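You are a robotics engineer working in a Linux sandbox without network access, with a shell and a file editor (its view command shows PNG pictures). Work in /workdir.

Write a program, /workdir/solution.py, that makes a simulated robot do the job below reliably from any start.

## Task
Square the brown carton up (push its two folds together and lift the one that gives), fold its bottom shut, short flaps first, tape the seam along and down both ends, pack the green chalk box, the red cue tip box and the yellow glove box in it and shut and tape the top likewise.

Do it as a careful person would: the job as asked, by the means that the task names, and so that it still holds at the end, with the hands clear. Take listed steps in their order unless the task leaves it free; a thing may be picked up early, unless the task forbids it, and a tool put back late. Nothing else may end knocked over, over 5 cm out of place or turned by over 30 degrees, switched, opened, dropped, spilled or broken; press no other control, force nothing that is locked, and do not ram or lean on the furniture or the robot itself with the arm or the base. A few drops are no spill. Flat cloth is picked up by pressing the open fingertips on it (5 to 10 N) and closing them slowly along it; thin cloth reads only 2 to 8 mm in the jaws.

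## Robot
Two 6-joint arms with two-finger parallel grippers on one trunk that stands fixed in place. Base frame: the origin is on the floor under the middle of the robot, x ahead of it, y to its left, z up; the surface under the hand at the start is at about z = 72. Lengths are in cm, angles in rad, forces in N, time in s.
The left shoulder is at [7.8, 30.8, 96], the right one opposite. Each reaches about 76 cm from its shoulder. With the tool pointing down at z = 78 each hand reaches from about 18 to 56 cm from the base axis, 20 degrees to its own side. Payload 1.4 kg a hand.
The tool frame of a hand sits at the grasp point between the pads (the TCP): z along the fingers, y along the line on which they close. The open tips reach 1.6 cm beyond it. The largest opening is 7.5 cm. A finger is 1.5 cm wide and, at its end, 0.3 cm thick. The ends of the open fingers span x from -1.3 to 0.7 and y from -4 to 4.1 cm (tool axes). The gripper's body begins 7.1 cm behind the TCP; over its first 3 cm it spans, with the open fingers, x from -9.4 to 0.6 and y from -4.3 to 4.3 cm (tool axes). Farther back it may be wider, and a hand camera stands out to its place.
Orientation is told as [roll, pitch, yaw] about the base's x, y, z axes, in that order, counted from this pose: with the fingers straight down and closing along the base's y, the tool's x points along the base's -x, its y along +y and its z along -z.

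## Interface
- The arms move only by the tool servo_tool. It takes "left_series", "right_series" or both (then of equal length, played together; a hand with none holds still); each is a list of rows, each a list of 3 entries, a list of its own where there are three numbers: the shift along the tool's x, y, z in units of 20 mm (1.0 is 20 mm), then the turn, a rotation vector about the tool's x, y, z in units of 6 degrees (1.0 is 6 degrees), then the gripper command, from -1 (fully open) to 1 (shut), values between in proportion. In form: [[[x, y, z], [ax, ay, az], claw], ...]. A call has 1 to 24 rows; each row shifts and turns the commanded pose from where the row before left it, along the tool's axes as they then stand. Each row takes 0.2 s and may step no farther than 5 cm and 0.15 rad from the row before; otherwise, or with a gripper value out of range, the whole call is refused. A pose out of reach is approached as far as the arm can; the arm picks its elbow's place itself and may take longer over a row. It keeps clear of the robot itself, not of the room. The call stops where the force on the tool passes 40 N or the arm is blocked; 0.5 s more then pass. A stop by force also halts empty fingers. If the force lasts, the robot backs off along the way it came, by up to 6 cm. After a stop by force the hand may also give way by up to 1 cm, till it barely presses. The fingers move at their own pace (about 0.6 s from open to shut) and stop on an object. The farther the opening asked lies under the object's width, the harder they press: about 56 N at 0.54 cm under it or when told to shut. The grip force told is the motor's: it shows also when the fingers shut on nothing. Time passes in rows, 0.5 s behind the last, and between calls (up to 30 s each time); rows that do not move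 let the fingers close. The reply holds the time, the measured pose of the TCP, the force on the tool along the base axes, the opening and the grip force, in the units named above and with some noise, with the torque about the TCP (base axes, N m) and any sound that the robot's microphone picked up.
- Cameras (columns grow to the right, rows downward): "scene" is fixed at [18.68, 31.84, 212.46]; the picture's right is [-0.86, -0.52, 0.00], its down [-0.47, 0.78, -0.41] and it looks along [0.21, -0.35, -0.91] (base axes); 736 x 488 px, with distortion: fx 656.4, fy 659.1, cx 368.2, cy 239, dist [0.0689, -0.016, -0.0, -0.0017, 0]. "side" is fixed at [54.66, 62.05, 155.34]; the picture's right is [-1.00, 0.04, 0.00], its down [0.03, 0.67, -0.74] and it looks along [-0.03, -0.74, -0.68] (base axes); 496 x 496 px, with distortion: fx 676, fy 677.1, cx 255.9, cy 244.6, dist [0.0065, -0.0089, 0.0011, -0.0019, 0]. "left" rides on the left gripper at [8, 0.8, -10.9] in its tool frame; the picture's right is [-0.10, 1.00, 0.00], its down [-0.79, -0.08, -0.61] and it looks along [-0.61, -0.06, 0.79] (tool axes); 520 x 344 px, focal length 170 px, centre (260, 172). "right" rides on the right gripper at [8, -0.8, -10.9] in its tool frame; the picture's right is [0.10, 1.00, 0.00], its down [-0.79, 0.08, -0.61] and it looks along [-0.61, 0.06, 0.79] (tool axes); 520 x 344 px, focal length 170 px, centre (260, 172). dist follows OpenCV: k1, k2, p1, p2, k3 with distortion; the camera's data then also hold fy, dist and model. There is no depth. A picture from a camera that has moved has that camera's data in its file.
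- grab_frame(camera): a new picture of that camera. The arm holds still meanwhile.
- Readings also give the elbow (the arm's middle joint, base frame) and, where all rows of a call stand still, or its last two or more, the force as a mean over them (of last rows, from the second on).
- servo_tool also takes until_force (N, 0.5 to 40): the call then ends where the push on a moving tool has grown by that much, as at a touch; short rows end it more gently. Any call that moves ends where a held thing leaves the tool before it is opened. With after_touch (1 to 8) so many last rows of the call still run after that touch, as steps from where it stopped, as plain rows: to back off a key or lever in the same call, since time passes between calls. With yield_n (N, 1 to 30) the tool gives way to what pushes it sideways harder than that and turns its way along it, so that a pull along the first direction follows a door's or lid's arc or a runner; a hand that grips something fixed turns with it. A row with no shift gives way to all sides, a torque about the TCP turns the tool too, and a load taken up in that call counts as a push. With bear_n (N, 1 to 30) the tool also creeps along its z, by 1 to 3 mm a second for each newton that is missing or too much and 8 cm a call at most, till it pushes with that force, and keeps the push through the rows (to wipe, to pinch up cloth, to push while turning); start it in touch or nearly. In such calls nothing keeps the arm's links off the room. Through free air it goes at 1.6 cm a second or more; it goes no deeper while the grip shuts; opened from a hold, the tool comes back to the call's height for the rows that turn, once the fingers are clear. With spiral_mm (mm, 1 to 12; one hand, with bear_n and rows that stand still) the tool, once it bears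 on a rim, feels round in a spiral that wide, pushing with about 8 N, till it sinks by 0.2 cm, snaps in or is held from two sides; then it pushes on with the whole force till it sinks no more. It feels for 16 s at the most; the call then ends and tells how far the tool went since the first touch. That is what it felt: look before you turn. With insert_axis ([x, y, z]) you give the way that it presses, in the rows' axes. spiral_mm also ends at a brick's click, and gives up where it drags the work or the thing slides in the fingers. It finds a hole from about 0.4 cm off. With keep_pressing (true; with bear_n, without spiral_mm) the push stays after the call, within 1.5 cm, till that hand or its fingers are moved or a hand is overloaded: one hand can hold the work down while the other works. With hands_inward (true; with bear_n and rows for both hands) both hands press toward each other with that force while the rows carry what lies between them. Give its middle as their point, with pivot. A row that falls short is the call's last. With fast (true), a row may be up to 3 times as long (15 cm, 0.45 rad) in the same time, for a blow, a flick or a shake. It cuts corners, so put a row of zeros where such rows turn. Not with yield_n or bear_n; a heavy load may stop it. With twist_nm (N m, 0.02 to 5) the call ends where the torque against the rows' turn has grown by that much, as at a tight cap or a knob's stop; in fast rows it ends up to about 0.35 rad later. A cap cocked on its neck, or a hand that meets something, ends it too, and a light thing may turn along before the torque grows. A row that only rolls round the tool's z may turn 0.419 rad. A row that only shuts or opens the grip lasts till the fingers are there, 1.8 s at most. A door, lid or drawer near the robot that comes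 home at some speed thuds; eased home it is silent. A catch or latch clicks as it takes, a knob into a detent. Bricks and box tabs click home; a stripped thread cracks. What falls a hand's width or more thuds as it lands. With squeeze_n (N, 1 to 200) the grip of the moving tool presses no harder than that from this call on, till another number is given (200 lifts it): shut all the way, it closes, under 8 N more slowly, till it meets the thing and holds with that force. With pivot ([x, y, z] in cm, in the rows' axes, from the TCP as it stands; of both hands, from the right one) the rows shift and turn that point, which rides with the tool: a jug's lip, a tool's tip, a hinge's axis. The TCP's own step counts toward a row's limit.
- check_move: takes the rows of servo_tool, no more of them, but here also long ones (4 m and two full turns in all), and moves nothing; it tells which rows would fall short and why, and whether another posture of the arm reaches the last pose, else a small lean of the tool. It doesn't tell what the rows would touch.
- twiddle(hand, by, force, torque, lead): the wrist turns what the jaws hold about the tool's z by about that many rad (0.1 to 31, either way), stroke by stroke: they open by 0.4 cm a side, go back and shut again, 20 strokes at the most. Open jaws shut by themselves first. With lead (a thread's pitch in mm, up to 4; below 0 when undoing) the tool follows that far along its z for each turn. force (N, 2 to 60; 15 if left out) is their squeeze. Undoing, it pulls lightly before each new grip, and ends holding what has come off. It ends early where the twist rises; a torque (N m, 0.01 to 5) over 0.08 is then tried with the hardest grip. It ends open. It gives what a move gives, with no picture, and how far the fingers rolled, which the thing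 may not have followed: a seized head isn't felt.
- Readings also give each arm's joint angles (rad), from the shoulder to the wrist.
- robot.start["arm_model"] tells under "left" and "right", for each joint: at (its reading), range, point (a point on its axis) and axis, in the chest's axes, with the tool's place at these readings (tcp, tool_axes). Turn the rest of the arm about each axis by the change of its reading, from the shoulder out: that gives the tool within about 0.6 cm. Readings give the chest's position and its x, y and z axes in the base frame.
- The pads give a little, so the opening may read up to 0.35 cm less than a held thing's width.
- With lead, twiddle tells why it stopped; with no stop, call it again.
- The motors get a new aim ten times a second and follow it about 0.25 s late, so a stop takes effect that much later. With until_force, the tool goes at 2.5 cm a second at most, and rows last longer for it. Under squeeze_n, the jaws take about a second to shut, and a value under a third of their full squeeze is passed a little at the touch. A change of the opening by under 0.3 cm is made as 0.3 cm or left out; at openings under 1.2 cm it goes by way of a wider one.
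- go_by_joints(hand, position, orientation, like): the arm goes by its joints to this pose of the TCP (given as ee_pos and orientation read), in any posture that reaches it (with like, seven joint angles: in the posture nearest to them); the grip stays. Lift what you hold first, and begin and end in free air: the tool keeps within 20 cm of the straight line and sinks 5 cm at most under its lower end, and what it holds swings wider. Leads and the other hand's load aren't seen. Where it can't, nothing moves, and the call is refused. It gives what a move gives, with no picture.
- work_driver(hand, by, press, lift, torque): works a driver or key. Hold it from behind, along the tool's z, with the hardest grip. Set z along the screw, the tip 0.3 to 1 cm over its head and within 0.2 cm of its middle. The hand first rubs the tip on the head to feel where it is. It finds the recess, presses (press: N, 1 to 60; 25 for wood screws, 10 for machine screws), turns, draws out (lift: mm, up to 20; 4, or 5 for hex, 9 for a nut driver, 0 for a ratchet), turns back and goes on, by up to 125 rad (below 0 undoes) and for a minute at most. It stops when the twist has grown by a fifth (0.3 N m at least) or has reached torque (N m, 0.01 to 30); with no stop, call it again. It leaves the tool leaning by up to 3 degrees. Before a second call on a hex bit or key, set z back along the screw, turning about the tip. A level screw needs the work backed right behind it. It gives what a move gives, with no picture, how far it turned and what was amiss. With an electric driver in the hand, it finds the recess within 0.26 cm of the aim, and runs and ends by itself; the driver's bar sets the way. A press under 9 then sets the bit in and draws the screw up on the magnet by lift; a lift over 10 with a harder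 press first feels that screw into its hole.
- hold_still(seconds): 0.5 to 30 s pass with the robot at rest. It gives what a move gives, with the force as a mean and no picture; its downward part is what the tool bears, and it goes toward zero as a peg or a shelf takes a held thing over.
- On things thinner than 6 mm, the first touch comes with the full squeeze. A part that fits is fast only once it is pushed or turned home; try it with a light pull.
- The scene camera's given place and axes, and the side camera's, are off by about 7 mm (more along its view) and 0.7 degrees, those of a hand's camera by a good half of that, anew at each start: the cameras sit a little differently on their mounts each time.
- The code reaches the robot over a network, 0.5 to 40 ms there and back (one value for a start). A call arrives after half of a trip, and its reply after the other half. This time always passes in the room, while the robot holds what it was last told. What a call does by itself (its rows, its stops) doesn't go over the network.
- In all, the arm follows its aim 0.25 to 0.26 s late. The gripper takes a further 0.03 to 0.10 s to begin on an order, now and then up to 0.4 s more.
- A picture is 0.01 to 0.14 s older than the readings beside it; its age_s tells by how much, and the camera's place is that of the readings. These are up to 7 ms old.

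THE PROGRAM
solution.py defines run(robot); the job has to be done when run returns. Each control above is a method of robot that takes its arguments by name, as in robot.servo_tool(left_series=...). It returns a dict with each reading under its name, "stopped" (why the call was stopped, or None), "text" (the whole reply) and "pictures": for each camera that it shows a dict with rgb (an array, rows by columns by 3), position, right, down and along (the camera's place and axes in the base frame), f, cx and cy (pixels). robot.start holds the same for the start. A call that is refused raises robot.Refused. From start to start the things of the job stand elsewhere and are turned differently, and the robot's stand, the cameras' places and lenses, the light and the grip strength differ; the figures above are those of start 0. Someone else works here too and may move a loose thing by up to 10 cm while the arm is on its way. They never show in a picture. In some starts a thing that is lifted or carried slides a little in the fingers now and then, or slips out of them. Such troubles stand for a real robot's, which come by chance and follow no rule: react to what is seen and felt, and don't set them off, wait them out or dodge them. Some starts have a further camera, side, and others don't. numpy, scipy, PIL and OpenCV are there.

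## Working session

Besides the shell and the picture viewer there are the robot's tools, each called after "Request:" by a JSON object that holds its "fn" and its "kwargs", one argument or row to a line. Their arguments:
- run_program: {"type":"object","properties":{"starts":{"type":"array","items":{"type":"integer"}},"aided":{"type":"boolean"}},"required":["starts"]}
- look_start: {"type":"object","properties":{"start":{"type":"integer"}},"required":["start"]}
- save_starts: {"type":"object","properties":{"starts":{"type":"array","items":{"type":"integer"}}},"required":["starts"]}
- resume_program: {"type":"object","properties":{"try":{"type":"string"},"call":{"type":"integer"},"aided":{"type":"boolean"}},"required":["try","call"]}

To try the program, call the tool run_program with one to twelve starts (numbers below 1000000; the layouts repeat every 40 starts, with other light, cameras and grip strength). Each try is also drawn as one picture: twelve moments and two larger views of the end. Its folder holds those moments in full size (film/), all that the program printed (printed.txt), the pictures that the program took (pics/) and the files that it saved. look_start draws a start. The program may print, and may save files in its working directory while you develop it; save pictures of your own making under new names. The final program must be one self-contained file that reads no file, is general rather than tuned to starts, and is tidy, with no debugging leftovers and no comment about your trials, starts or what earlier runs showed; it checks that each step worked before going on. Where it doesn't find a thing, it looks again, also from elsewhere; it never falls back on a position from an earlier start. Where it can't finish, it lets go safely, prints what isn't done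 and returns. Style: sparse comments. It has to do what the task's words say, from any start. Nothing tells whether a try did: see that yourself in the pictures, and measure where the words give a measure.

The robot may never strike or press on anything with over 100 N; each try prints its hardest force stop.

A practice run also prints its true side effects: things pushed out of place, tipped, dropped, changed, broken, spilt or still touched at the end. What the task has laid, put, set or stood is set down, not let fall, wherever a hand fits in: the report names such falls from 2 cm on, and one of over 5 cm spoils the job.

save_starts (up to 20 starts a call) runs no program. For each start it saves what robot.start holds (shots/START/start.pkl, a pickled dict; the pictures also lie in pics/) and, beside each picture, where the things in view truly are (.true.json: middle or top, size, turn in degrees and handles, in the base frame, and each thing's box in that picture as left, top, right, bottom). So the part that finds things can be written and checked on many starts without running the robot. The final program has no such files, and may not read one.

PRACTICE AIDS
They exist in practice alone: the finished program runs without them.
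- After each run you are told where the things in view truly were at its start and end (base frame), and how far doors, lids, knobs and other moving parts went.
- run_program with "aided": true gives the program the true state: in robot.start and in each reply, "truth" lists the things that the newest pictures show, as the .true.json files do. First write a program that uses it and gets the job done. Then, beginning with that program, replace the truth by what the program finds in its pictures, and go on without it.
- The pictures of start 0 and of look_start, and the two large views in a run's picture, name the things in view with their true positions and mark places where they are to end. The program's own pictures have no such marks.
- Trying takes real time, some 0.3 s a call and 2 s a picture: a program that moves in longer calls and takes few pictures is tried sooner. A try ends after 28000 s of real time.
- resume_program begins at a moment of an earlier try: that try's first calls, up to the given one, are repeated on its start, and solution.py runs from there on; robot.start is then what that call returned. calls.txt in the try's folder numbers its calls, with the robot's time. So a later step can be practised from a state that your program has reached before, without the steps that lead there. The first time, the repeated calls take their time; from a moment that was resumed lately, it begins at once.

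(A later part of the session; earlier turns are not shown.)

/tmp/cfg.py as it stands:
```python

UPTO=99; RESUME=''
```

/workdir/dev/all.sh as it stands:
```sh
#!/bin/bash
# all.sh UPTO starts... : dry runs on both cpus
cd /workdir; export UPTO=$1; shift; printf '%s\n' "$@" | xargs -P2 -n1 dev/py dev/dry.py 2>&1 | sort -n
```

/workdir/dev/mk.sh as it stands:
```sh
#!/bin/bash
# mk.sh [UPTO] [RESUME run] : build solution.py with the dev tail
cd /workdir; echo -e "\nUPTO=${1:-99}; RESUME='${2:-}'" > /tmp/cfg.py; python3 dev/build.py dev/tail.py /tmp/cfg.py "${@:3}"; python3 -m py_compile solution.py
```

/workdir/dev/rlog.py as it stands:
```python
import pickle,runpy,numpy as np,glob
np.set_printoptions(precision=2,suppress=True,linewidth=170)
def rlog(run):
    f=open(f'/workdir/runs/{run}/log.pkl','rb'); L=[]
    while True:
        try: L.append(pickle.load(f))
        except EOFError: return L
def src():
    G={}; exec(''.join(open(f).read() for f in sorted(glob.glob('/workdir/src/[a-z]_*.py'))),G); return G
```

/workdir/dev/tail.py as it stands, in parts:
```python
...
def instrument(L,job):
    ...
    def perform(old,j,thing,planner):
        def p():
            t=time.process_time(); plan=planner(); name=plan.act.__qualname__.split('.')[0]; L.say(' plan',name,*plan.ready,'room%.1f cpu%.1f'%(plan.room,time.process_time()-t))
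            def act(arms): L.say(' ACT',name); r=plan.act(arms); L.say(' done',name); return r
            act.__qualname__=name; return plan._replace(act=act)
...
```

View /workdir/v/a.png

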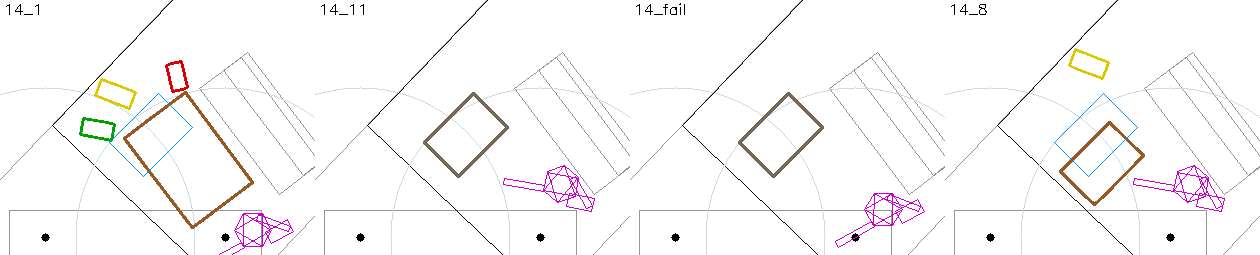

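```bash
cd /workdir && rm -rf /tmp/src_094 && cp -r src /tmp/src_094 && dev/mk.sh && sed -i "s/name=plan.act.__qualname__.split('.')\[0\]; L.say(' plan'/name=plan.act.__qualname__.split('.')[0]; L.say(' plan'/" dev/tail.py && python3 -m pyflakes solution.py 2>/dev/null | head; (dev/all.sh 99 $(seq 0 39) > /tmp/all16b.txt 2>&1 &)
```

```text
(no output)
```

Request:
{"fn": "run_program", "kwargs": {
  "starts": [41,47,63,46,50,45,57,68],
  "aided": true
}}

```text
start 41: the program ran to its end; ended at 572 s after 313 calls; force stops 0; side effects: none; picture: runs/094_start41/film.png
truly, at the start (base frame, cm): brown carton middle [45.4, -18.8, 72.2], turned -119.0 degrees; green chalk box middle [56.8, 6.6, 73.4], turned -8.0 degrees; brown carton inside top [41.5, -16.7, 79.8], turned -119.0 degrees; red cue tip box middle [64.3, -4.2, 73.5], turned -147.0 degrees; yellow glove box middle [75.7, -15.9, 73.7], turned 136.0 degrees; brown carton back bottom flap middle [30.5, -27.7, 73.1], turned to 0.0 degrees (shut 90.0, open 0.0); brown carton back wall middle [38.3, -32.0, 73.1], turned to 178.0 degrees (shut 90.0, open 0.0); brown carton front bottom flap middle [37.6, -14.6, 72.2], turned to 0.0 degrees (shut 90.0, open 0.0); brown carton left bottom flap middle [39.6, -11.7, 72.8], turned to 0.0 degrees (shut 90.0, open 0.0); brown carton left wall middle [47.1, -15.7, 72.8], turned to 2.0 degrees (shut 90.0, open 0.0); brown carton back top flap middle [46.1, -36.2, 73.1], turned to 0.0 degrees (shut 90.0, open 0.0); brown carton front top flap middle [53.2, -23.1, 72.2], turned to 0.0 degrees (shut 90.0, open 0.0); brown carton left top flap middle [54.6, -19.8, 72.8], turned to 0.0 degrees (shut 90.0, open 0.0); red tape gun middle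 [22.0, -46.0, 74.9], turned -46.0 degrees; carton leaflet middle [61.0, -54.1, 85.3], turned -150.0 degrees
truly, at the end (base frame, cm): brown carton middle [56.2, -21.3, 72.2], turned -110.0 degrees; green chalk box middle [56.8, 6.6, 73.4], turned -8.0 degrees; brown carton inside top [52.1, -19.8, 79.8], turned -110.0 degrees; red cue tip box middle [64.8, -3.7, 73.5], turned -149.0 degrees; yellow glove box middle [76.0, -15.7, 73.7], turned 133.0 degrees; brown carton back bottom flap middle [47.8, -18.5, 87.4], turned to 1.6 degrees (shut 90.0, open 0.0); brown carton right bottom flap middle [44.4, -29.0, 79.8], turned to -0.0 degrees (shut 90.0, open 0.0); brown carton back wall middle [56.2, -21.6, 87.5], turned to 90.9 degrees (shut 90.0, open 0.0); brown carton right wall middle [52.3, -31.9, 79.9], turned to 89.1 degrees (shut 90.0, open 0.0); red tape gun middle [22.0, -46.0, 74.9], turned -46.0 degrees; brown carton right top flap middle [60.3, -34.9, 79.8], turned to -0.0 degrees (shut 90.0, open 0.0); brown carton back top flap middle [64.5, -24.6, 87.6], turned to -0.8 degrees (shut 90.0, open 0.0); brown carton front bottom flap middle [47.9, -18.3, 72.2], turned to 0.0 degrees (shut 90.0, open 0.0); brown carton left bottom flap middle [52.1, -8.0, 79.9], turned to 0.0 degrees (shut 90.0, open 0.0); carton leaflet middle [61.2, -54.3, 85.3], turned -149.0 degrees; brown carton left wall middle [60.1, -11.0, 79.9], turned to 89.1 degrees (shut 90.0, open 0.0)
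truly, parts that move: brown carton back bottom flap turns from 90 (shut) to 0 (open) degrees: 0 at the start, 0 to 4.6 on the way, 1.6 at the end; brown carton back wall turns from 90 (shut) to 0 (open) degrees: 178 at the start, 45.5 to 178 on the way, 90.9 at the end; brown carton front bottom flap turns from 90 (shut) to 0 (open) degrees: 0 at the start, 0 to 0.1 on the way, 0 at the end; brown carton left bottom flap turns from 90 (shut) to 0 (open) degrees: 0 at the start, 0 to 0 on the way, 0 at the end; brown carton left wall turns from 90 (shut) to 0 (open) degrees: 2 at the start, 2 to 134.5 on the way, 89.1 at the end; brown carton back top flap turns from 90 (shut) to 0 (open) degrees: 0 at the start, -0.8 to 0 on the way, -0.8 at the end; brown carton front top flap turns from 90 (shut) to 0 (open) degrees: 0 at the start, 0 to 0 on the way, 0 at the end; brown carton left top flap turns from 90 (shut) to 0 (open) degrees: 0 at the start, 0 to 3.2 on the way, 1.3 at the end
Trouble: the carton does not stay in place
Trouble: the carton does not stay in place
STOPPED standing it up : the carton does not stay in place t566

start 47: the program ran to its end; ended at 1016 s after 549 calls; force stops 2, the hardest at 90 N; side effects: none; picture: runs/094_start47/film.png
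truly, at the start (base frame, cm): brown carton middle [39.1, -14.1, 72.2], turned -128.0 degrees; green chalk box middle [48.7, 9.6, 73.4], turned -119.0 degrees; brown carton inside top [35.6, -11.4, 79.8], turned -128.0 degrees; red cue tip box middle [57.5, -3.0, 73.5], turned -124.0 degrees; yellow glove box middle [69.7, -10.5, 73.7], turned 77.0 degrees; brown carton back wall middle [29.8, -25.9, 73.1], turned to 178.0 degrees (shut 90.0, open 0.0); brown carton back top flap middle [36.8, -31.4, 73.1], turned to 0.0 degrees (shut 90.0, open 0.0); brown carton back bottom flap middle [22.9, -20.4, 73.1], turned to 0.0 degrees (shut 90.0, open 0.0); brown carton left bottom flap middle [34.6, -6.1, 72.8], turned to 0.0 degrees (shut 90.0, open 0.0); brown carton front bottom flap middle [32.1, -8.6, 72.2], turned to 0.0 degrees (shut 90.0, open 0.0); brown carton left wall middle [41.3, -11.4, 72.8], turned to 2.0 degrees (shut 90.0, open 0.0); brown carton front top flap middle [46.1, -19.6, 72.2], turned to 0.0 degrees (shut 90.0, open 0.0); brown carton left top flap middle [48.0, -16.6, 72.8], turned to 0.0 degrees (shut 90.0, open 0.0); red tape gun middle [22.8, -48.4, 74.9], turned -53.0 degrees
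truly, at the end (base frame, cm): brown carton middle [29.6, -2.8, 83.3], turned -110.0 degrees; green chalk box middle [53.4, -12.8, 73.4], turned 174.0 degrees; brown carton inside top [22.9, -8.5, 83.7], turned -110.0 degrees; red cue tip box middle [63.0, -24.1, 73.5], turned -125.0 degrees; yellow glove box middle [69.7, -10.5, 73.7], turned 77.0 degrees; brown carton front top flap middle [38.0, -5.8, 83.3], turned to 0.7 degrees (shut 90.0, open 0.0); carton leaflet middle [71.3, -41.9, 85.3], turned -135.0 degrees; brown carton left top flap middle [35.1, -12.4, 93.8], turned to 10.5 degrees (shut 90.0, open 0.0); brown carton back top flap middle [32.8, -20.2, 83.4], turned to 0.9 degrees (shut 90.0, open 0.0); brown carton left wall middle [27.2, -9.6, 94.5], turned to 87.5 degrees (shut 90.0, open 0.0); red tape gun middle [32.2, -42.2, 74.9], turned -74.0 degrees; brown carton right top flap middle [34.9, -13.3, 72.3], turned to 1.2 degrees (shut 90.0, open 0.0); brown carton front bottom flap middle [23.6, -4.6, 83.5], turned to 90.1 degrees (shut 90.0, open 0.0); brown carton left bottom flap middle [22.9, -8.0, 90.7], turned to 90.9 degrees (shut 90.0, open 0.0); brown carton back wall middle [24.5, -17.2, 83.4], turned to 92.5 degrees (shut 90.0, open 0.0); brown carton right wall middle [26.9, -10.4, 72.2], turned to 87.5 degrees (shut 90.0, open 0.0)
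truly, parts that move: brown carton back wall turns from 90 (shut) to 0 (open) degrees: 178 at the start, 45.3 to 178 on the way, 92.5 at the end; brown carton back top flap turns from 90 (shut) to 0 (open) degrees: 0 at the start, -1.8 to 1.5 on the way, 0.9 at the end; brown carton back bottom flap turns from 90 (shut) to 0 (open) degrees: 0 at the start, -2.5 to 90.4 on the way, 90.1 at the end; brown carton left bottom flap turns from 90 (shut) to 0 (open) degrees: 0 at the start, 0 to 155.5 on the way, 90.9 at the end; brown carton front bottom flap turns from 90 (shut) to 0 (open) degrees: 0 at the start, -1.6 to 90.4 on the way, 90.1 at the end; brown carton left wall turns from 90 (shut) to 0 (open) degrees: 2 at the start, 2 to 134.7 on the way, 87.5 at the end; brown carton front top flap turns from 90 (shut) to 0 (open) degrees: 0 at the start, 0 to 3.7 on the way, 0.7 at the end; brown carton left top flap turns from 90 (shut) to 0 (open) degrees: 0 at the start, 0 to 10.5 on the way, 10.5 at the end
Trouble: stopped in row 1 (left hand): the force on the tool passed its limit at 90 N (the readings are from after the stop); the commanded pose is now the measured one
Trouble: the carton does not stay in place
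Trouble: the fingers have not closed on the flap
STOPPED packing the red box : the red box is not to be seen t1011

start 63: the program ran to its end; ended at 1403 s after 743 calls; force stops 0; side effects: none; picture: runs/094_start63/film.png
truly, at the start (base frame, cm): brown carton middle [41.6, -5.2, 72.2], turned -111.0 degrees; green chalk box middle [53.1, 19.4, 73.4], turned 57.0 degrees; brown carton inside top [37.4, -3.7, 79.8], turned -111.0 degrees; red cue tip box middle [59.4, 9.0, 73.5], turned -19.0 degrees; yellow glove box middle [72.0, 3.4, 73.7], turned 14.0 degrees; brown carton back bottom flap middle [28.0, -16.1, 73.1], turned to 0.0 degrees (shut 90.0, open 0.0); brown carton front bottom flap middle [33.3, -2.1, 72.2], turned to 0.0 degrees (shut 90.0, open 0.0); brown carton left bottom flap middle [34.9, 1.1, 72.8], turned to 0.0 degrees (shut 90.0, open 0.0); brown carton back wall middle [36.3, -19.3, 73.1], turned to 178.0 degrees (shut 90.0, open 0.0); brown carton left wall middle [42.8, -1.9, 72.8], turned to 2.0 degrees (shut 90.0, open 0.0); brown carton back top flap middle [44.6, -22.4, 73.1], turned to 0.0 degrees (shut 90.0, open 0.0); brown carton front top flap middle [49.9, -8.4, 72.2], turned to 0.0 degrees (shut 90.0, open 0.0); brown carton left top flap middle [50.8, -4.9, 72.8], turned to 0.0 degrees (shut 90.0, open 0.0); red tape gun middle [24.4, -40.1, 74.9], turned -64.0 degrees
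truly, at the end (base frame, cm): brown carton middle [43.7, 2.8, 77.2], turned -40.0 degrees; green chalk box middle [42.9, -2.1, 74.0], turned -39.0 degrees; brown carton inside top [38.7, -3.1, 72.8], turned -40.0 degrees; red cue tip box middle [39.2, -7.5, 74.2], turned -41.0 degrees; yellow glove box middle [38.2, -3.6, 77.1], turned 55.0 degrees; brown carton left top flap middle [33.3, 1.6, 81.6], turned to 94.2 degrees (shut 90.0, open 0.0); brown carton left wall middle [30.3, 3.9, 77.2], turned to 87.9 degrees (shut 90.0, open 0.0); brown carton front top flap middle [41.2, -0.1, 82.3], turned to 90.3 degrees (shut 90.0, open 0.0); brown carton back top flap middle [36.7, -6.4, 82.3], turned to 90.3 degrees (shut 90.0, open 0.0); brown carton left bottom flap middle [33.3, 1.6, 72.8], turned to 92.9 degrees (shut 90.0, open 0.0); brown carton back wall middle [34.2, -9.3, 77.2], turned to 92.1 degrees (shut 90.0, open 0.0); brown carton right top flap middle [44.5, -8.1, 81.9], turned to 90.0 degrees (shut 90.0, open 0.0); brown carton front bottom flap middle [41.2, -0.1, 72.2], turned to 90.0 degrees (shut 90.0, open 0.0); brown carton right wall middle [47.5, -10.4, 77.2], turned to 87.9 degrees (shut 90.0, open 0.0); brown carton back bottom flap middle [36.7, -6.4, 72.2], turned to 90.0 degrees (shut 90.0, open 0.0)
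truly, parts that move: brown carton back bottom flap turns from 90 (shut) to 0 (open) degrees: 0 at the start, -1.1 to 90.4 on the way, 90 at the end; brown carton front bottom flap turns from 90 (shut) to 0 (open) degrees: 0 at the start, -1.3 to 90.5 on the way, 90 at the end; brown carton left bottom flap turns from 90 (shut) to 0 (open) degrees: 0 at the start, 0 to 159.6 on the way, 92.9 at the end; brown carton back wall turns from 90 (shut) to 0 (open) degrees: 178 at the start, 45.7 to 178 on the way, 92.1 at the end; brown carton left wall turns from 90 (shut) to 0 (open) degrees: 2 at the start, 2 to 134.3 on the way, 87.9 at the end; brown carton back top flap turns from 90 (shut) to 0 (open) degrees: 0 at the start, -2 to 90.3 on the way, 90.3 at the end; brown carton front top flap turns from 90 (shut) to 0 (open) degrees: 0 at the start, -0.2 to 90.5 on the way, 90.3 at the end; brown carton left top flap turns from 90 (shut) to 0 (open) degrees: 0 at the start, -2.8 to 157 on the way, 94.2 at the end
Trouble: stopped in row 4 (left hand): the held thing left the tool; the commanded pose is now the measured one
Trouble: stopped in row 1 (left hand): the held thing left the tool; the commanded pose is now the measured one
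Trouble: the fingers have not closed on the handle
Trouble: the fingers have not closed on the handle
Trouble: right hand out of reach, approached as far as the arm can: row 1 (row 1: the arm would meet the other arm; short by 2.2 cm and 0.0 rad)
Trouble: right hand out of reach, approached as far as the arm can: row 7 (row 7: the arm would meet the other arm; short by 1.5 cm and 0.0 rad)
STOPPED taping its top : right hand out of reach, approached as far as the arm can: row 7 (row 7: the arm would meet the other arm; short by 1.5 cm and 0.0 rad) t1398

start 46: the program ran to its end; ended at 1072 s after 541 calls; force stops 0; side effects: none; picture: runs/094_start46/film.png
truly, at the start (base frame, cm): brown carton middle [38.7, -17.7, 72.2], turned -162.0 degrees; green chalk box middle [47.8, 13.8, 73.4], turned 133.0 degrees; brown carton inside top [37.3, -13.5, 79.8], turned -162.0 degrees; red cue tip box middle [56.5, 6.7, 73.5], turned -156.0 degrees; yellow glove box middle [60.5, -6.3, 73.7], turned -53.0 degrees; brown carton left wall middle [42.0, -16.6, 72.8], turned to 2.0 degrees (shut 90.0, open 0.0); brown carton back wall middle [24.4, -22.3, 73.1], turned to 178.0 degrees (shut 90.0, open 0.0); brown carton front top flap middle [41.4, -26.1, 72.2], turned to 0.0 degrees (shut 90.0, open 0.0); brown carton left top flap middle [44.7, -24.7, 72.8], turned to 0.0 degrees (shut 90.0, open 0.0); brown carton back top flap middle [27.2, -30.8, 73.1], turned to 0.0 degrees (shut 90.0, open 0.0); brown carton front bottom flap middle [35.9, -9.2, 72.2], turned to 0.0 degrees (shut 90.0, open 0.0); brown carton left bottom flap middle [39.4, -8.5, 72.8], turned to 0.0 degrees (shut 90.0, open 0.0); brown carton back bottom flap middle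 [21.7, -13.9, 73.1], turned to 0.0 degrees (shut 90.0, open 0.0); red tape gun middle [15.9, -45.0, 74.9], turned -41.0 degrees; carton leaflet middle [62.0, -42.8, 85.3], turned -130.0 degrees
truly, at the end (base frame, cm): brown carton middle [65.5, -13.4, 87.5], turned -32.0 degrees; green chalk box middle [49.2, -4.7, 73.4], turned 154.0 degrees; brown carton inside top [67.9, -9.6, 79.9], turned -32.0 degrees; red cue tip box middle [45.0, -9.8, 73.5], turned 151.0 degrees; yellow glove box middle [66.6, -1.4, 73.7], turned -53.0 degrees; brown carton front top flap middle [60.8, -20.7, 88.6], turned to -15.8 degrees (shut 90.0, open 0.0); brown carton front bottom flap middle [68.2, -9.1, 83.7], turned to 90.2 degrees (shut 90.0, open 0.0); brown carton left top flap middle [51.8, -14.7, 79.8], turned to 0.6 degrees (shut 90.0, open 0.0); brown carton left wall middle [56.3, -7.5, 79.8], turned to 87.7 degrees (shut 90.0, open 0.0); brown carton back top flap middle [61.8, -20.3, 74.8], turned to 43.3 degrees (shut 90.0, open 0.0); brown carton left bottom flap middle [62.0, -5.7, 80.0], turned to 90.8 degrees (shut 90.0, open 0.0); brown carton back bottom flap middle [68.7, -9.4, 76.0], turned to 90.1 degrees (shut 90.0, open 0.0); brown carton back wall middle [66.0, -13.7, 72.2], turned to 92.3 degrees (shut 90.0, open 0.0); carton leaflet middle [65.6, -47.6, 85.3], turned -143.0 degrees
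truly, parts that move: brown carton left wall turns from 90 (shut) to 0 (open) degrees: 2 at the start, 2 to 135 on the way, 87.7 at the end; brown carton back wall turns from 90 (shut) to 0 (open) degrees: 178 at the start, 45 to 178 on the way, 92.3 at the end; brown carton front top flap turns from 90 (shut) to 0 (open) degrees: 0 at the start, -42.1 to 5.7 on the way, -15.8 at the end; brown carton left top flap turns from 90 (shut) to 0 (open) degrees: 0 at the start, -0.4 to 0.6 on the way, 0.6 at the end; brown carton back top flap turns from 90 (shut) to 0 (open) degrees: 0 at the start, -2.7 to 43.4 on the way, 43.3 at the end; brown carton front bottom flap turns from 90 (shut) to 0 (open) degrees: 0 at the start, -0.3 to 90.4 on the way, 90.2 at the end; brown carton left bottom flap turns from 90 (shut) to 0 (open) degrees: 0 at the start, -0.1 to 156.7 on the way, 90.8 at the end; brown carton back bottom flap turns from 90 (shut) to 0 (open) degrees: 0 at the start, 0 to 90.3 on the way, 90.1 at the end
Trouble: stopped in row 4 (left hand): the held thing left the tool; the commanded pose is now the measured one
Trouble: the green box has not gone in
Trouble: the green box has not gone in
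Trouble: the green box has not gone in
Trouble: the green box has not gone in
STOPPED packing the yellow box : the yellow box is not to be seen t1066

start 50: the program ran to its end; ended at 743 s after 386 calls; force stops 4, the hardest at 51 N; side effects: none; picture: runs/094_start50/film.png
truly, at the start (base frame, cm): brown carton middle [50.4, -13.1, 72.2], turned -128.0 degrees; green chalk box middle [60.7, 7.2, 73.4], turned 60.0 degrees; brown carton inside top [46.8, -10.4, 79.8], turned -128.0 degrees; red cue tip box middle [54.9, 15.9, 73.5], turned -138.0 degrees; yellow glove box middle [68.1, -2.9, 73.7], turned 166.0 degrees; brown carton left bottom flap middle [45.8, -5.1, 72.8], turned to 0.0 degrees (shut 90.0, open 0.0); brown carton front bottom flap middle [43.4, -7.6, 72.2], turned to 0.0 degrees (shut 90.0, open 0.0); brown carton back bottom flap middle [34.1, -19.4, 73.1], turned to 0.0 degrees (shut 90.0, open 0.0); brown carton right bottom flap middle [32.2, -22.4, 72.4], turned to -0.0 degrees (shut 90.0, open 0.0); brown carton back wall middle [41.1, -24.9, 73.1], turned to 178.0 degrees (shut 90.0, open 0.0); brown carton left wall middle [52.5, -10.4, 72.8], turned to 2.0 degrees (shut 90.0, open 0.0); brown carton back top flap middle [48.1, -30.4, 73.1], turned to 0.0 degrees (shut 90.0, open 0.0); red tape gun middle [28.0, -43.5, 74.9], turned -37.0 degrees; brown carton left top flap middle [59.2, -15.6, 72.8], turned to 0.0 degrees (shut 90.0, open 0.0); brown carton front top flap middle [57.3, -18.6, 72.2], turned to 0.0 degrees (shut 90.0, open 0.0)
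truly, at the end (base frame, cm): brown carton middle [56.1, -15.6, 72.2], turned -105.0 degrees; green chalk box middle [60.2, 6.2, 73.4], turned 58.0 degrees; brown carton inside top [51.8, -14.4, 79.8], turned -105.0 degrees; red cue tip box middle [54.9, 15.9, 73.5], turned -138.0 degrees; yellow glove box middle [68.3, -2.4, 73.7], turned 162.0 degrees; brown carton right bottom flap middle [44.9, -24.1, 79.8], turned to 0.0 degrees (shut 90.0, open 0.0); brown carton back bottom flap middle [47.5, -13.3, 87.4], turned to 1.6 degrees (shut 90.0, open 0.0); brown carton right wall middle [53.1, -26.4, 79.9], turned to 89.7 degrees (shut 90.0, open 0.0); brown carton left bottom flap middle [50.9, -2.6, 79.9], turned to 0.1 degrees (shut 90.0, open 0.0); red tape gun middle [26.9, -45.4, 74.9], turned -43.0 degrees; brown carton back wall middle [56.1, -15.6, 87.5], turned to 90.3 degrees (shut 90.0, open 0.0); brown carton right top flap middle [61.3, -28.6, 79.8], turned to 0.1 degrees (shut 90.0, open 0.0); brown carton left wall middle [59.1, -4.8, 79.9], turned to 89.7 degrees (shut 90.0, open 0.0); brown carton back top flap middle [64.7, -18.0, 87.6], turned to -0.7 degrees (shut 90.0, open 0.0); brown carton front bottom flap middle [47.5, -13.2, 72.2], turned to 0.0 degrees (shut 90.0, open 0.0); brown carton left top flap middle [67.2, -7.1, 79.9], turned to 0.1 degrees (shut 90.0, open 0.0)
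truly, parts that move: brown carton left bottom flap turns from 90 (shut) to 0 (open) degrees: 0 at the start, 0 to 0.1 on the way, 0.1 at the end; brown carton front bottom flap turns from 90 (shut) to 0 (open) degrees: 0 at the start, 0 to 0.8 on the way, 0 at the end; brown carton back bottom flap turns from 90 (shut) to 0 (open) degrees: 0 at the start, 0 to 2.9 on the way, 1.6 at the end; brown carton right bottom flap turns from 90 (shut) to 0 (open) degrees: -0 at the start, -0 to -0 on the way, 0 at the end; brown carton back wall turns from 90 (shut) to 0 (open) degrees: 178 at the start, 45.1 to 178 on the way, 90.3 at the end; brown carton left wall turns from 90 (shut) to 0 (open) degrees: 2 at the start, 2 to 134.9 on the way, 89.7 at the end; brown carton back top flap turns from 90 (shut) to 0 (open) degrees: 0 at the start, -0.8 to 0 on the way, -0.7 at the end; brown carton left top flap turns from 90 (shut) to 0 (open) degrees: 0 at the start, 0 to 0.1 on the way, 0.1 at the end
Trouble: stopped in row 15 (left hand): the force on the tool passed its limit at 40 N (the readings are from after the stop); the commanded pose is now the measured one
Trouble: stopped in row 7 (left hand): the force on the tool passed its limit at 51 N (the readings are from after the stop); the commanded pose is now the measured one
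Trouble: stopped in row 13 (left hand): the force on the tool passed its limit at 40 N (the readings are from after the stop); the commanded pose is now the measured one
Trouble: stopped in row 14 (left hand): the force on the tool passed its limit at 40 N (the readings are from after the stop); the commanded pose is now the measured one
STOPPED standing it up : it does not get there t737

start 45: the program ran to its end; ended at 1683 s after 913 calls; force stops 1, the hardest at 40 N; side effects: none; picture: runs/094_start45/film.png
truly, at the start (base frame, cm): brown carton middle [38.3, -12.5, 72.2], turned -145.0 degrees; green chalk box middle [32.5, 7.2, 73.4], turned -132.0 degrees; brown carton inside top [35.8, -8.9, 79.8], turned -145.0 degrees; red cue tip box middle [45.1, 17.3, 73.5], turned -35.0 degrees; yellow glove box middle [58.0, 2.6, 73.7], turned 37.0 degrees; brown carton back wall middle [26.1, -21.1, 73.1], turned to 178.0 degrees (shut 90.0, open 0.0); brown carton back bottom flap middle [21.0, -13.9, 73.1], turned to 0.0 degrees (shut 90.0, open 0.0); brown carton front bottom flap middle [33.2, -5.3, 72.2], turned to 0.0 degrees (shut 90.0, open 0.0); brown carton left wall middle [41.2, -10.5, 72.8], turned to 2.0 degrees (shut 90.0, open 0.0); brown carton left bottom flap middle [36.3, -3.6, 72.8], turned to 0.0 degrees (shut 90.0, open 0.0); brown carton back top flap middle [31.2, -28.4, 73.1], turned to 0.0 degrees (shut 90.0, open 0.0); brown carton front top flap middle [43.4, -19.8, 72.2], turned to 0.0 degrees (shut 90.0, open 0.0); brown carton left top flap middle [46.1, -17.5, 72.8], turned to 0.0 degrees (shut 90.0, open 0.0); carton leaflet middle [56.7, -29.1, 85.3], turned -137.0 degrees; red tape gun middle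 [18.0, -41.7, 74.9], turned -48.0 degrees
truly, at the end (base frame, cm): brown carton middle [34.5, -9.9, 77.2], turned 130.0 degrees; green chalk box middle [44.2, -2.9, 74.1], turned -46.0 degrees; brown carton inside top [40.4, -5.0, 72.8], turned 130.0 degrees; red cue tip box middle [39.8, -7.0, 74.1], turned -43.0 degrees; yellow glove box middle [40.6, -4.0, 77.3], turned 43.0 degrees; brown carton right top flap middle [35.6, 1.0, 81.7], turned to 93.9 degrees (shut 90.0, open 0.0); brown carton right wall middle [33.1, 3.9, 77.2], turned to 87.5 degrees (shut 90.0, open 0.0); brown carton back top flap middle [43.0, -2.1, 82.3], turned to 90.1 degrees (shut 90.0, open 0.0); red tape gun middle [19.3, -41.4, 74.9], turned -62.0 degrees; brown carton front top flap middle [37.5, -7.5, 82.3], turned to 90.3 degrees (shut 90.0, open 0.0); brown carton left top flap middle [44.8, -10.5, 81.8], turned to 91.2 degrees (shut 90.0, open 0.0); carton leaflet middle [57.2, -30.0, 85.3], turned -140.0 degrees; brown carton back wall middle [45.9, 0.4, 77.2], turned to 92.5 degrees (shut 90.0, open 0.0); brown carton left wall middle [47.4, -13.4, 77.2], turned to 87.5 degrees (shut 90.0, open 0.0); brown carton back bottom flap middle [43.0, -2.1, 72.2], turned to 90.0 degrees (shut 90.0, open 0.0); brown carton left bottom flap middle [44.8, -10.5, 72.5], turned to 89.7 degrees (shut 90.0, open 0.0)
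truly, parts that move: brown carton back wall turns from 90 (shut) to 0 (open) degrees: 178 at the start, 45 to 178 on the way, 92.5 at the end; brown carton back bottom flap turns from 90 (shut) to 0 (open) degrees: 0 at the start, -1.6 to 90.3 on the way, 90 at the end; brown carton front bottom flap turns from 90 (shut) to 0 (open) degrees: 0 at the start, -1.5 to 90.3 on the way, 90 at the end; brown carton left wall turns from 90 (shut) to 0 (open) degrees: 2 at the start, 2 to 135 on the way, 87.5 at the end; brown carton left bottom flap turns from 90 (shut) to 0 (open) degrees: 0 at the start, -1.8 to 148.6 on the way, 89.7 at the end; brown carton back top flap turns from 90 (shut) to 0 (open) degrees: 0 at the start, -0.3 to 90.4 on the way, 90.1 at the end; brown carton front top flap turns from 90 (shut) to 0 (open) degrees: 0 at the start, -0.3 to 90.4 on the way, 90.3 at the end; brown carton left top flap turns from 90 (shut) to 0 (open) degrees: 0 at the start, 0 to 155 on the way, 91.2 at the end
Trouble: a fingertip has slipped over its fold
Trouble: the folds do not give
Trouble: stopped in row 6 (right hand): the force on the tool passed its limit at 40 N (the readings are from after the stop); the commanded pose is now the measured one
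Trouble: it does not get there
END t1683

start 57: the program ran to its end; ended at 1254 s after 686 calls; force stops 0; side effects: none; picture: runs/094_start57/film.png
truly, at the start (base frame, cm): brown carton middle [37.5, -12.5, 72.2], turned -155.0 degrees; green chalk box middle [45.1, 15.3, 73.4], turned -106.0 degrees; brown carton inside top [35.6, -8.4, 79.8], turned -155.0 degrees; red cue tip box middle [63.5, 4.7, 73.5], turned -38.0 degrees; yellow glove box middle [55.9, -3.1, 73.7], turned 106.0 degrees; brown carton left wall middle [40.7, -11.0, 72.8], turned to 2.0 degrees (shut 90.0, open 0.0); brown carton front top flap middle [41.3, -20.5, 72.2], turned to 0.0 degrees (shut 90.0, open 0.0); brown carton left top flap middle [44.3, -18.7, 72.8], turned to 0.0 degrees (shut 90.0, open 0.0); brown carton back wall middle [23.9, -18.8, 73.1], turned to 178.0 degrees (shut 90.0, open 0.0); brown carton back top flap middle [27.7, -26.9, 73.1], turned to 0.0 degrees (shut 90.0, open 0.0); brown carton front bottom flap middle [33.8, -4.4, 72.2], turned to 0.0 degrees (shut 90.0, open 0.0); brown carton left bottom flap middle [37.1, -3.3, 72.8], turned to 0.0 degrees (shut 90.0, open 0.0); brown carton back bottom flap middle [20.2, -10.8, 73.1], turned to 0.0 degrees (shut 90.0, open 0.0); brown carton right bottom flap middle [17.2, -12.6, 72.4], turned to -0.0 degrees (shut 90.0, open 0.0); red tape gun middle [19.0, -38.1, 74.9], turned -36.0 degrees; carton leaflet middle [52.6, -44.4, 85.3], turned -133.0 degrees
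truly, at the end (base frame, cm): brown carton middle [40.8, 9.3, 77.2], turned -26.0 degrees; green chalk box middle [40.4, 4.4, 74.1], turned -25.0 degrees; brown carton inside top [37.4, 2.4, 72.8], turned -26.0 degrees; red cue tip box middle [37.7, -1.7, 74.1], turned -27.0 degrees; yellow glove box middle [38.1, 1.8, 77.3], turned 65.0 degrees; brown carton front top flap middle [39.2, 5.9, 82.3], turned to 90.3 degrees (shut 90.0, open 0.0); brown carton left top flap middle [31.2, 5.7, 81.9], turned to 90.4 degrees (shut 90.0, open 0.0); brown carton back top flap middle [36.3, -1.3, 82.3], turned to 90.3 degrees (shut 90.0, open 0.0); brown carton left wall middle [27.7, 7.2, 77.2], turned to 87.4 degrees (shut 90.0, open 0.0); red tape gun middle [19.2, -37.5, 74.9], turned -40.0 degrees; brown carton right top flap middle [44.3, -1.1, 81.8], turned to 92.1 degrees (shut 90.0, open 0.0); carton leaflet middle [53.2, -44.8, 85.3], turned -131.0 degrees; brown carton left bottom flap middle [31.2, 5.7, 72.5], turned to 89.7 degrees (shut 90.0, open 0.0); brown carton front bottom flap middle [39.2, 5.9, 72.2], turned to 90.0 degrees (shut 90.0, open 0.0); brown carton back wall middle [34.6, -4.8, 77.2], turned to 92.6 degrees (shut 90.0, open 0.0); brown carton right wall middle [47.8, -2.7, 77.2], turned to 87.4 degrees (shut 90.0, open 0.0)
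truly, parts that move: brown carton left wall turns from 90 (shut) to 0 (open) degrees: 2 at the start, 2 to 134.8 on the way, 87.4 at the end; brown carton front top flap turns from 90 (shut) to 0 (open) degrees: 0 at the start, 0 to 90.3 on the way, 90.3 at the end; brown carton left top flap turns from 90 (shut) to 0 (open) degrees: 0 at the start, -2.2 to 149.4 on the way, 90.4 at the end; brown carton back wall turns from 90 (shut) to 0 (open) degrees: 178 at the start, 45.2 to 178 on the way, 92.6 at the end; brown carton back top flap turns from 90 (shut) to 0 (open) degrees: 0 at the start, -1.4 to 90.4 on the way, 90.3 at the end; brown carton front bottom flap turns from 90 (shut) to 0 (open) degrees: 0 at the start, -1 to 90.4 on the way, 90 at the end; brown carton left bottom flap turns from 90 (shut) to 0 (open) degrees: 0 at the start, 0 to 152.9 on the way, 89.7 at the end; brown carton back bottom flap turns from 90 (shut) to 0 (open) degrees: 0 at the start, -2.7 to 90.3 on the way, 90 at the end
Trouble: stopped in row 4 (right hand): the held thing left the tool; the commanded pose is now the measured one
Trouble: the roller has not come up onto the carton
END t1254

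start 68: the program ran to its end; ended at 1189 s after 517 calls; force stops 4, the hardest at 52 N; side effects: none; picture: runs/094_start68/film.png
truly, at the start (base frame, cm): brown carton middle [30.7, -6.8, 72.2], turned -137.0 degrees; green chalk box middle [43.7, 15.2, 73.4], turned 71.0 degrees; brown carton inside top [27.7, -3.5, 79.8], turned -137.0 degrees; red cue tip box middle [50.3, -0.6, 73.5], turned -171.0 degrees; yellow glove box middle [63.3, 4.1, 73.7], turned -8.0 degrees; brown carton left bottom flap middle [27.5, 1.8, 72.8], turned to 0.0 degrees (shut 90.0, open 0.0); brown carton back top flap middle [25.8, -23.5, 73.1], turned to 0.0 degrees (shut 90.0, open 0.0); brown carton back wall middle [19.7, -17.0, 73.1], turned to 178.0 degrees (shut 90.0, open 0.0); brown carton front top flap middle [36.8, -13.3, 72.2], turned to 0.0 degrees (shut 90.0, open 0.0); brown carton left wall middle [33.3, -4.4, 72.8], turned to 2.0 degrees (shut 90.0, open 0.0); brown carton left top flap middle [39.1, -10.6, 72.8], turned to 0.0 degrees (shut 90.0, open 0.0); brown carton front bottom flap middle [24.7, -0.3, 72.2], turned to 0.0 degrees (shut 90.0, open 0.0); brown carton back bottom flap middle [13.7, -10.5, 73.1], turned to 0.0 degrees (shut 90.0, open 0.0); carton leaflet middle [53.5, -33.5, 85.3], turned -141.0 degrees; red tape gun middle [13.8, -44.3, 74.9], turned -22.0 degrees
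truly, at the end (base frame, cm): brown carton middle [45.7, 1.3, 72.2], turned -115.0 degrees; green chalk box middle [36.2, -33.1, 73.4], turned -94.0 degrees; brown carton inside top [41.6, 3.2, 79.8], turned -115.0 degrees; red cue tip box middle [64.5, -10.7, 73.5], turned 176.0 degrees; yellow glove box middle [69.8, -4.9, 73.7], turned -37.0 degrees; brown carton left bottom flap middle [39.5, 8.2, 73.7], turned to -0.7 degrees (shut 90.0, open 0.0); brown carton front bottom flap middle [37.6, 5.1, 72.2], turned to 0.8 degrees (shut 90.0, open 0.0); brown carton left wall middle [47.2, 4.6, 73.6], turned to 8.0 degrees (shut 90.0, open 0.0); brown carton right bottom flap middle [30.1, -11.8, 73.3], turned to 0.7 degrees (shut 90.0, open 0.0); brown carton right wall middle [37.8, -15.4, 73.2], turned to 8.0 degrees (shut 90.0, open 0.0); brown carton back wall middle [39.3, -12.1, 74.7], turned to 172.0 degrees (shut 90.0, open 0.0); brown carton back bottom flap middle [31.3, -8.3, 74.7], turned to -0.8 degrees (shut 90.0, open 0.0); brown carton back top flap middle [47.4, -15.9, 74.6], turned to 0.4 degrees (shut 90.0, open 0.0); carton leaflet middle [55.7, -35.5, 85.3], turned -137.0 degrees; red tape gun middle [13.7, -44.4, 74.9], turned -23.0 degrees; brown carton left top flap middle [54.9, 0.9, 73.6], turned to 0.1 degrees (shut 90.0, open 0.0)
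truly, parts that move: brown carton left bottom flap turns from 90 (shut) to 0 (open) degrees: 0 at the start, -6 to 0.1 on the way, -0.7 at the end; brown carton back top flap turns from 90 (shut) to 0 (open) degrees: 0 at the start, -9.2 to 0.4 on the way, 0.4 at the end; brown carton back wall turns from 90 (shut) to 0 (open) degrees: 178 at the start, 150.9 to 178 on the way, 172 at the end; brown carton front top flap turns from 90 (shut) to 0 (open) degrees: 0 at the start, 0 to 0.3 on the way, 0.2 at the end; brown carton left wall turns from 90 (shut) to 0 (open) degrees: 2 at the start, 2 to 29.1 on the way, 8 at the end; brown carton left top flap turns from 90 (shut) to 0 (open) degrees: 0 at the start, 0 to 0.1 on the way, 0.1 at the end; brown carton front bottom flap turns from 90 (shut) to 0 (open) degrees: 0 at the start, 0 to 6.7 on the way, 0.8 at the end; brown carton back bottom flap turns from 90 (shut) to 0 (open) degrees: 0 at the start, -6.2 to 5.6 on the way, -0.8 at the end
Trouble: the folds do not give
Trouble: stopped in row 9 (left hand): the force on the tool passed its limit at 40 N (the readings are from after the stop); the commanded pose is now the measured one
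Trouble: stopped in row 15 (right hand): the force on the tool passed its limit at 40 N (the readings are from after the stop); the commanded pose is now the measured one
Trouble: the folds do not give
Trouble: stopped in row 3 (right hand): the force on the tool passed its limit at 52 N (the readings are from after the stop); the commanded pose is now the measured one
Trouble: stopped in row 4 (left hand): the force on the tool passed its limit at 40 N (the readings are from after the stop); the commanded pose is now the measured one
STOPPED squaring the carton up : stopped in row 4 (left hand): the force on the tool passed its limit at 40 N (the readings are from after the stop); the commanded pose is now the mea t1185
```

```bash
cd /workdir; cat dev/tr.sh
cut -c1-170 runs/094_start41/trace.txt | sed -n 1,200p | grep -v "  see\| plan\| done" | head -40; grep "see carton" runs/094_start41/trace.txt | tail -22 | cut -c1-140 | head -14
```

```text
#!/bin/bash
# tr.sh RUN [from call] [pattern to drop]: condensed trace
cd /workdir; for d in runs/$1*; do echo "== $d"; awk -v n=${2:-53} '$1+0>=n' $d/trace.txt | grep -v "  find\| done \| ACT ${3:-\|  see}" | sed 's/ cpu[0-9.]*//; s/hand out of reach, approached as far as the arm can/OOR/; s/; the commanded pose is now the measured one//; s/ @ .*//; s/the arm would meet//; s/  */ /g' | cut -c1-150; done
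   0     0 STEP 0 finding the things
  54    88   find carton [45.0 -19.0 -118.3 -0.1] err [-0.4 -0.2 0.7 -2.1] tilt0 f0.96/5.8
  54    88   find tape gun [24.8 -48.3 -45.6] err [-0.5 -0.2 0.4] z2.9 tilt0 f0.71/3.9
  54    88   find green box [56.9 6.5 -9.1] err [0.1 -0.1 -1.1] z1.4 tilt0 f0.61/5.7
  54    88   find red box [64.1 -4.1 32.7] err [-0.2 0.1 -0.3] z1.5 tilt0 f0.62/6.1
  54    88   find yellow box [75.4 -16.1 135.5] err [-0.3 -0.2 -0.5] z1.7 tilt0 f0.47/6.2
  54    88   corner [58.8 21.9 72.0] [-45.2] offsets [-0.3 0.5 0.3 -0.1 -1.7 0.5] [-0.2 0.4 0.2 2.4 0.3 -1.8] fixed 5
  54    88 STEP 1 squaring the carton up
  61   128  ACT dragging
  75   151  ACT squaring
  96   196  ACT overfolding
 108   229 STEP 2 standing it up
 113   238  ACT standing_up
 152   312  ACT shifting
 204   394  TROUBLE the carton does not stay in place @ perform:1958 < perform:2436 < step:1962 < drag:2188 < act:2196
 225   428  ACT shifting
 277   510  TROUBLE the carton does not stay in place @ perform:1958 < perform:2436 < step:1962 < drag:2188 < act:2196
 298   544  ACT shifting
 310   566 STOPPED the carton does not stay in place
 180   360   see carton None [54.9 -20.0 179.6 -22.3 0.1 0.1 -0.0 0.0] err [-1.3 1.4 -70.4 47.7 0.1 0.1 -0.0 nan] z7.8 tilt0 f0.66/1.6 cpu0.
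 186   368   see carton off9.0 [52.6 -22.1 204.9 -38.6 0.0 0.1 -0.0 -0.0] err [-3.6 -0.7 -45.1 31.4 0.0 0.1 -0.0 nan] z7.8 tilt0 f0.54/2.2 f
 190   375   see carton None [52.6 -22.1 204.9 -38.6 0.0 0.1 -0.0 -0.0] err [-3.6 -0.7 -45.1 31.4 0.0 0.1 -0.0 nan] z7.8 tilt0 f0.70/1.9 cpu
 195   380   see carton off9.0 [54.5 -20.3 177.5 -17.8 0.0 0.1 -0.0 -0.0] err [-1.7 1.1 -72.5 52.2 0.0 0.1 -0.0 nan] z7.8 tilt0 f0.66/2.7 f0
 199   387   see carton None [54.5 -20.3 177.5 -17.8 0.0 0.1 -0.0 -0.0] err [-1.7 1.1 -72.5 52.2 0.0 0.1 -0.0 nan] z7.8 tilt0 f0.66/1.8 cpu0
 204   394   see carton off1.9 [55.0 -19.0 175.8 -17.0 0.0 0.1 -0.0 -0.0] err [-1.2 2.5 -74.2 53.0 0.0 0.1 -0.0 nan] z7.8 tilt0 f0.56/2.2 f0
 213   404   see carton off0.7 [54.8 -19.2 174.3 -14.6 0.1 0.2 -0.0 -0.0] err [-1.4 2.3 -75.7 55.4 0.1 0.2 -0.0 nan] z7.8 tilt0 f0.60/2.3 f0
 218   412   see carton None [54.8 -19.2 174.3 -14.6 0.1 0.2 -0.0 -0.0] err [-1.4 2.3 -75.7 55.4 0.1 0.2 -0.0 nan] z7.8 tilt0 f0.63/1.6 cpu0
 224   421   see carton off0.8 [54.7 -19.5 176.4 -16.0 0.1 0.2 -0.0 -0.0] err [-1.5 2.0 -73.6 54.0 0.1 0.2 -0.0 nan] z7.8 tilt0 f0.59/2.3 f0
 237   450   see carton off16.5 [54.4 -21.7 149.4 6.9 0.1 0.2 -0.0 -0.0] err [-1.8 -0.3 79.4 76.9 0.1 0.2 nan -0.0] z7.8 tilt0 f0.82/2.1 f0.
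 242   459   see carton None [54.4 -21.7 149.4 6.9 0.1 0.2 -0.0 -0.0] err [-1.8 -0.3 79.4 76.9 0.1 0.2 nan -0.0] z7.8 tilt0 f0.64/2.3 cpu0.5
 248   468   see carton off8.9 [54.8 -19.8 179.4 -21.2 0.1 0.2 -0.0 -0.0] err [-1.4 1.6 -70.6 48.8 0.1 0.2 -0.0 nan] z7.8 tilt0 f0.71/2.4 f0
 253   476   see carton None [54.8 -19.8 179.4 -21.2 0.1 0.2 -0.0 -0.0] err [-1.4 1.6 -70.6 48.8 0.1 0.2 -0.0 nan] z7.8 tilt0 f0.66/1.7 cpu0
 259   484   see carton off8.7 [52.6 -21.9 204.0 -37.7 0.1 0.3 -0.0 -0.0] err [-3.6 -0.4 -46.0 32.3 0.1 0.3 -0.0 nan] z7.8 tilt0 f0.54/2.3 f
```

```bash
cd /workdir && sed -n 10,40p runs/094_start41/trace.txt | cut -c1-150 | grep -v "done\|ACT" | head -20;  dev/tr.sh 094_start50 | head -40
```

```text
  59   125   see carton off0.8 [45.0 -19.1 -119.9 4.3] err [-0.4 -0.3 -0.9 2.3] tilt0 f0.93/2.3 cpu0.6
  59   125  plan dragging left right room3.0 cpu0.3
  70   142   see carton off0.7 [51.4 -20.7 -117.7 1.7] err [-0.5 -0.0 0.3 -0.3] tilt0 f0.95/3.0 cpu0.4
  70   142  plan squaring left right room0.5 cpu0.1
  75   151   see carton off0.3 [51.3 -21.0 -117.5 1.6] err [-0.6 -0.3 0.5 -0.4] tilt0 f0.99/1.7 cpu0.5
  91   188   see carton off1.3 [52.1 -20.1 -118.3 32.2] err [-0.4 0.0 0.7 1.0] tilt0 f0.91/3.0 cpu0.4
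  91   188  plan overfolding left right room2.6 cpu0.5
  96   196   see carton off0.3 [52.3 -20.2 -118.5 31.2] err [-0.2 -0.1 0.5 -0.0] tilt0 f0.91/1.6 cpu0.5
 108   229   see carton off0.3 [52.4 -20.1 -119.0 90.2] err [-0.2 -0.1 -0.0 0.9] tilt0 f0.95/2.6 cpu0.4
 108   229 STEP 2 standing it up
 108   229  plan standing_up right room1.0 cpu0.1
 113   238   see carton off0.0 [52.4 -20.1 -119.1 89.9] err [-0.2 -0.1 -0.1 0.6] tilt0 f0.88/2.5 cpu0.5
 126   270   see carton None [42.0 -13.1 180.4 0.0 0.0 0.0 0.0 0.0] err [-14.2 8.4 -69.6 70.0 0.0 0.0 0.0 nan] z7.8 tilt0 f0.52/2.5 f0.52/2.6 cpu1.4
 131   274   see carton off14.9 [54.5 -20.4 182.5 -21.5 0.0 0.0 -0.0 0.0] err [-1.7 1.1 -67.5 48.5 0.0 0.0 -0.0 nan] z7.8 tilt0 f0.64/2.6 f0.63/2.6 cp
 131   274  plan shifting right room2.8 cpu0.2
 135   281   see carton None [54.5 -20.4 182.5 -21.5 0.0 0.0 -0.0 0.0] err [-1.7 1.1 -67.5 48.5 0.0 0.0 -0.0 nan] z7.8 tilt0 f0.67/1.7 cpu0.5
 141   290   see carton off3.3 [54.9 -19.0 174.6 -16.1 0.0 0.0 -0.0 0.0] err [-1.3 2.5 -75.4 53.9 0.0 0.0 -0.0 nan] z7.8 tilt0 f0.56/2.3 f0.55/2.3 cpu
 141   290  plan shifting right room2.8 cpu0.2
 145   297   see carton None [54.9 -19.0 174.6 -16.1 0.0 0.0 -0.0 0.0] err [-1.3 2.5 -75.4 53.9 0.0 0.0 -0.0 nan] z7.8 tilt0 f0.65/1.6 cpu0.5
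 151   305   see carton off1.4 [54.7 -19.5 178.1 -17.2 0.1 0.0 -0.0 0.0] err [-1.5 2.0 -71.9 52.8 0.1 0.0 -0.0 nan] z7.8 tilt0 f0.59/2.3 f0.59/2.3 cpu
== runs/094_start50
 54 88 corner [58.2 28.9 72.0] [-45.4] offsets [0.2 0.5 0.2 -0.9 2.4 -3.0] [0.2 0.4 0.2 3.7 0.9 -0.1] fixed 5
 54 88 STEP 1 squaring the carton up
 54 88 plan dragging left right room3.0
 59 126 plan dragging left right room3.0
 70 149 plan squaring left right room1.9
 80 167 ! [('stopped', 'stopped in row 15 (left hand): the force on the tool passed its limit at 40 N (the readings are from after the stop)')]
 80 167 TROUBLE stopped in row 15 (left hand): the force on the tool passed its limit at 40 N (the readings are from after the stop)
 93 186 plan dragging left right room3.0
 107 217 plan squaring left right room1.8
 117 235 ! [('stopped', 'stopped in row 7 (left hand): the force on the tool passed its limit at 51 N (the readings are from after the stop)')]
 117 235 TROUBLE stopped in row 7 (left hand): the force on the tool passed its limit at 51 N (the readings are from after the stop)
 130 253 plan dragging left right room3.0
 144 282 plan squaring left right room1.7
 154 302 ! [('stopped', 'stopped in row 13 (left hand): the force on the tool passed its limit at 40 N (the readings are from after the stop)')]
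 154 302 TROUBLE stopped in row 13 (left hand): the force on the tool passed its limit at 40 N (the readings are from after the stop)
 167 322 plan squaring left right room1.8
 177 340 ! [('stopped', 'stopped in row 14 (left hand): the force on the tool passed its limit at 40 N (the readings are from after the stop)')]
 177 340 TROUBLE stopped in row 14 (left hand): the force on the tool passed its limit at 40 N (the readings are from after the stop)
 190 360 plan squaring left right room1.3
 211 403 plan overfolding left right room2.5
 228 445 STEP 2 standing it up
 228 445 plan standing_up right room1.0
 250 485 plan shifting right room3.0
 255 495 plan shifting right room3.0
 265 507 plan shifting right room3.0
 279 540 plan shifting right room3.0
 290 557 plan shifting right room3.0
 300 571 plan shifting right room2.7
 314 602 plan shifting right room3.0
 324 618 plan shifting right room3.0
 337 648 plan shifting right room3.0
 347 662 plan shifting right room3.0
 360 692 plan shifting right room3.0
 370 707 plan shifting right room3.0
 383 737 STOPPED it does not get there
```

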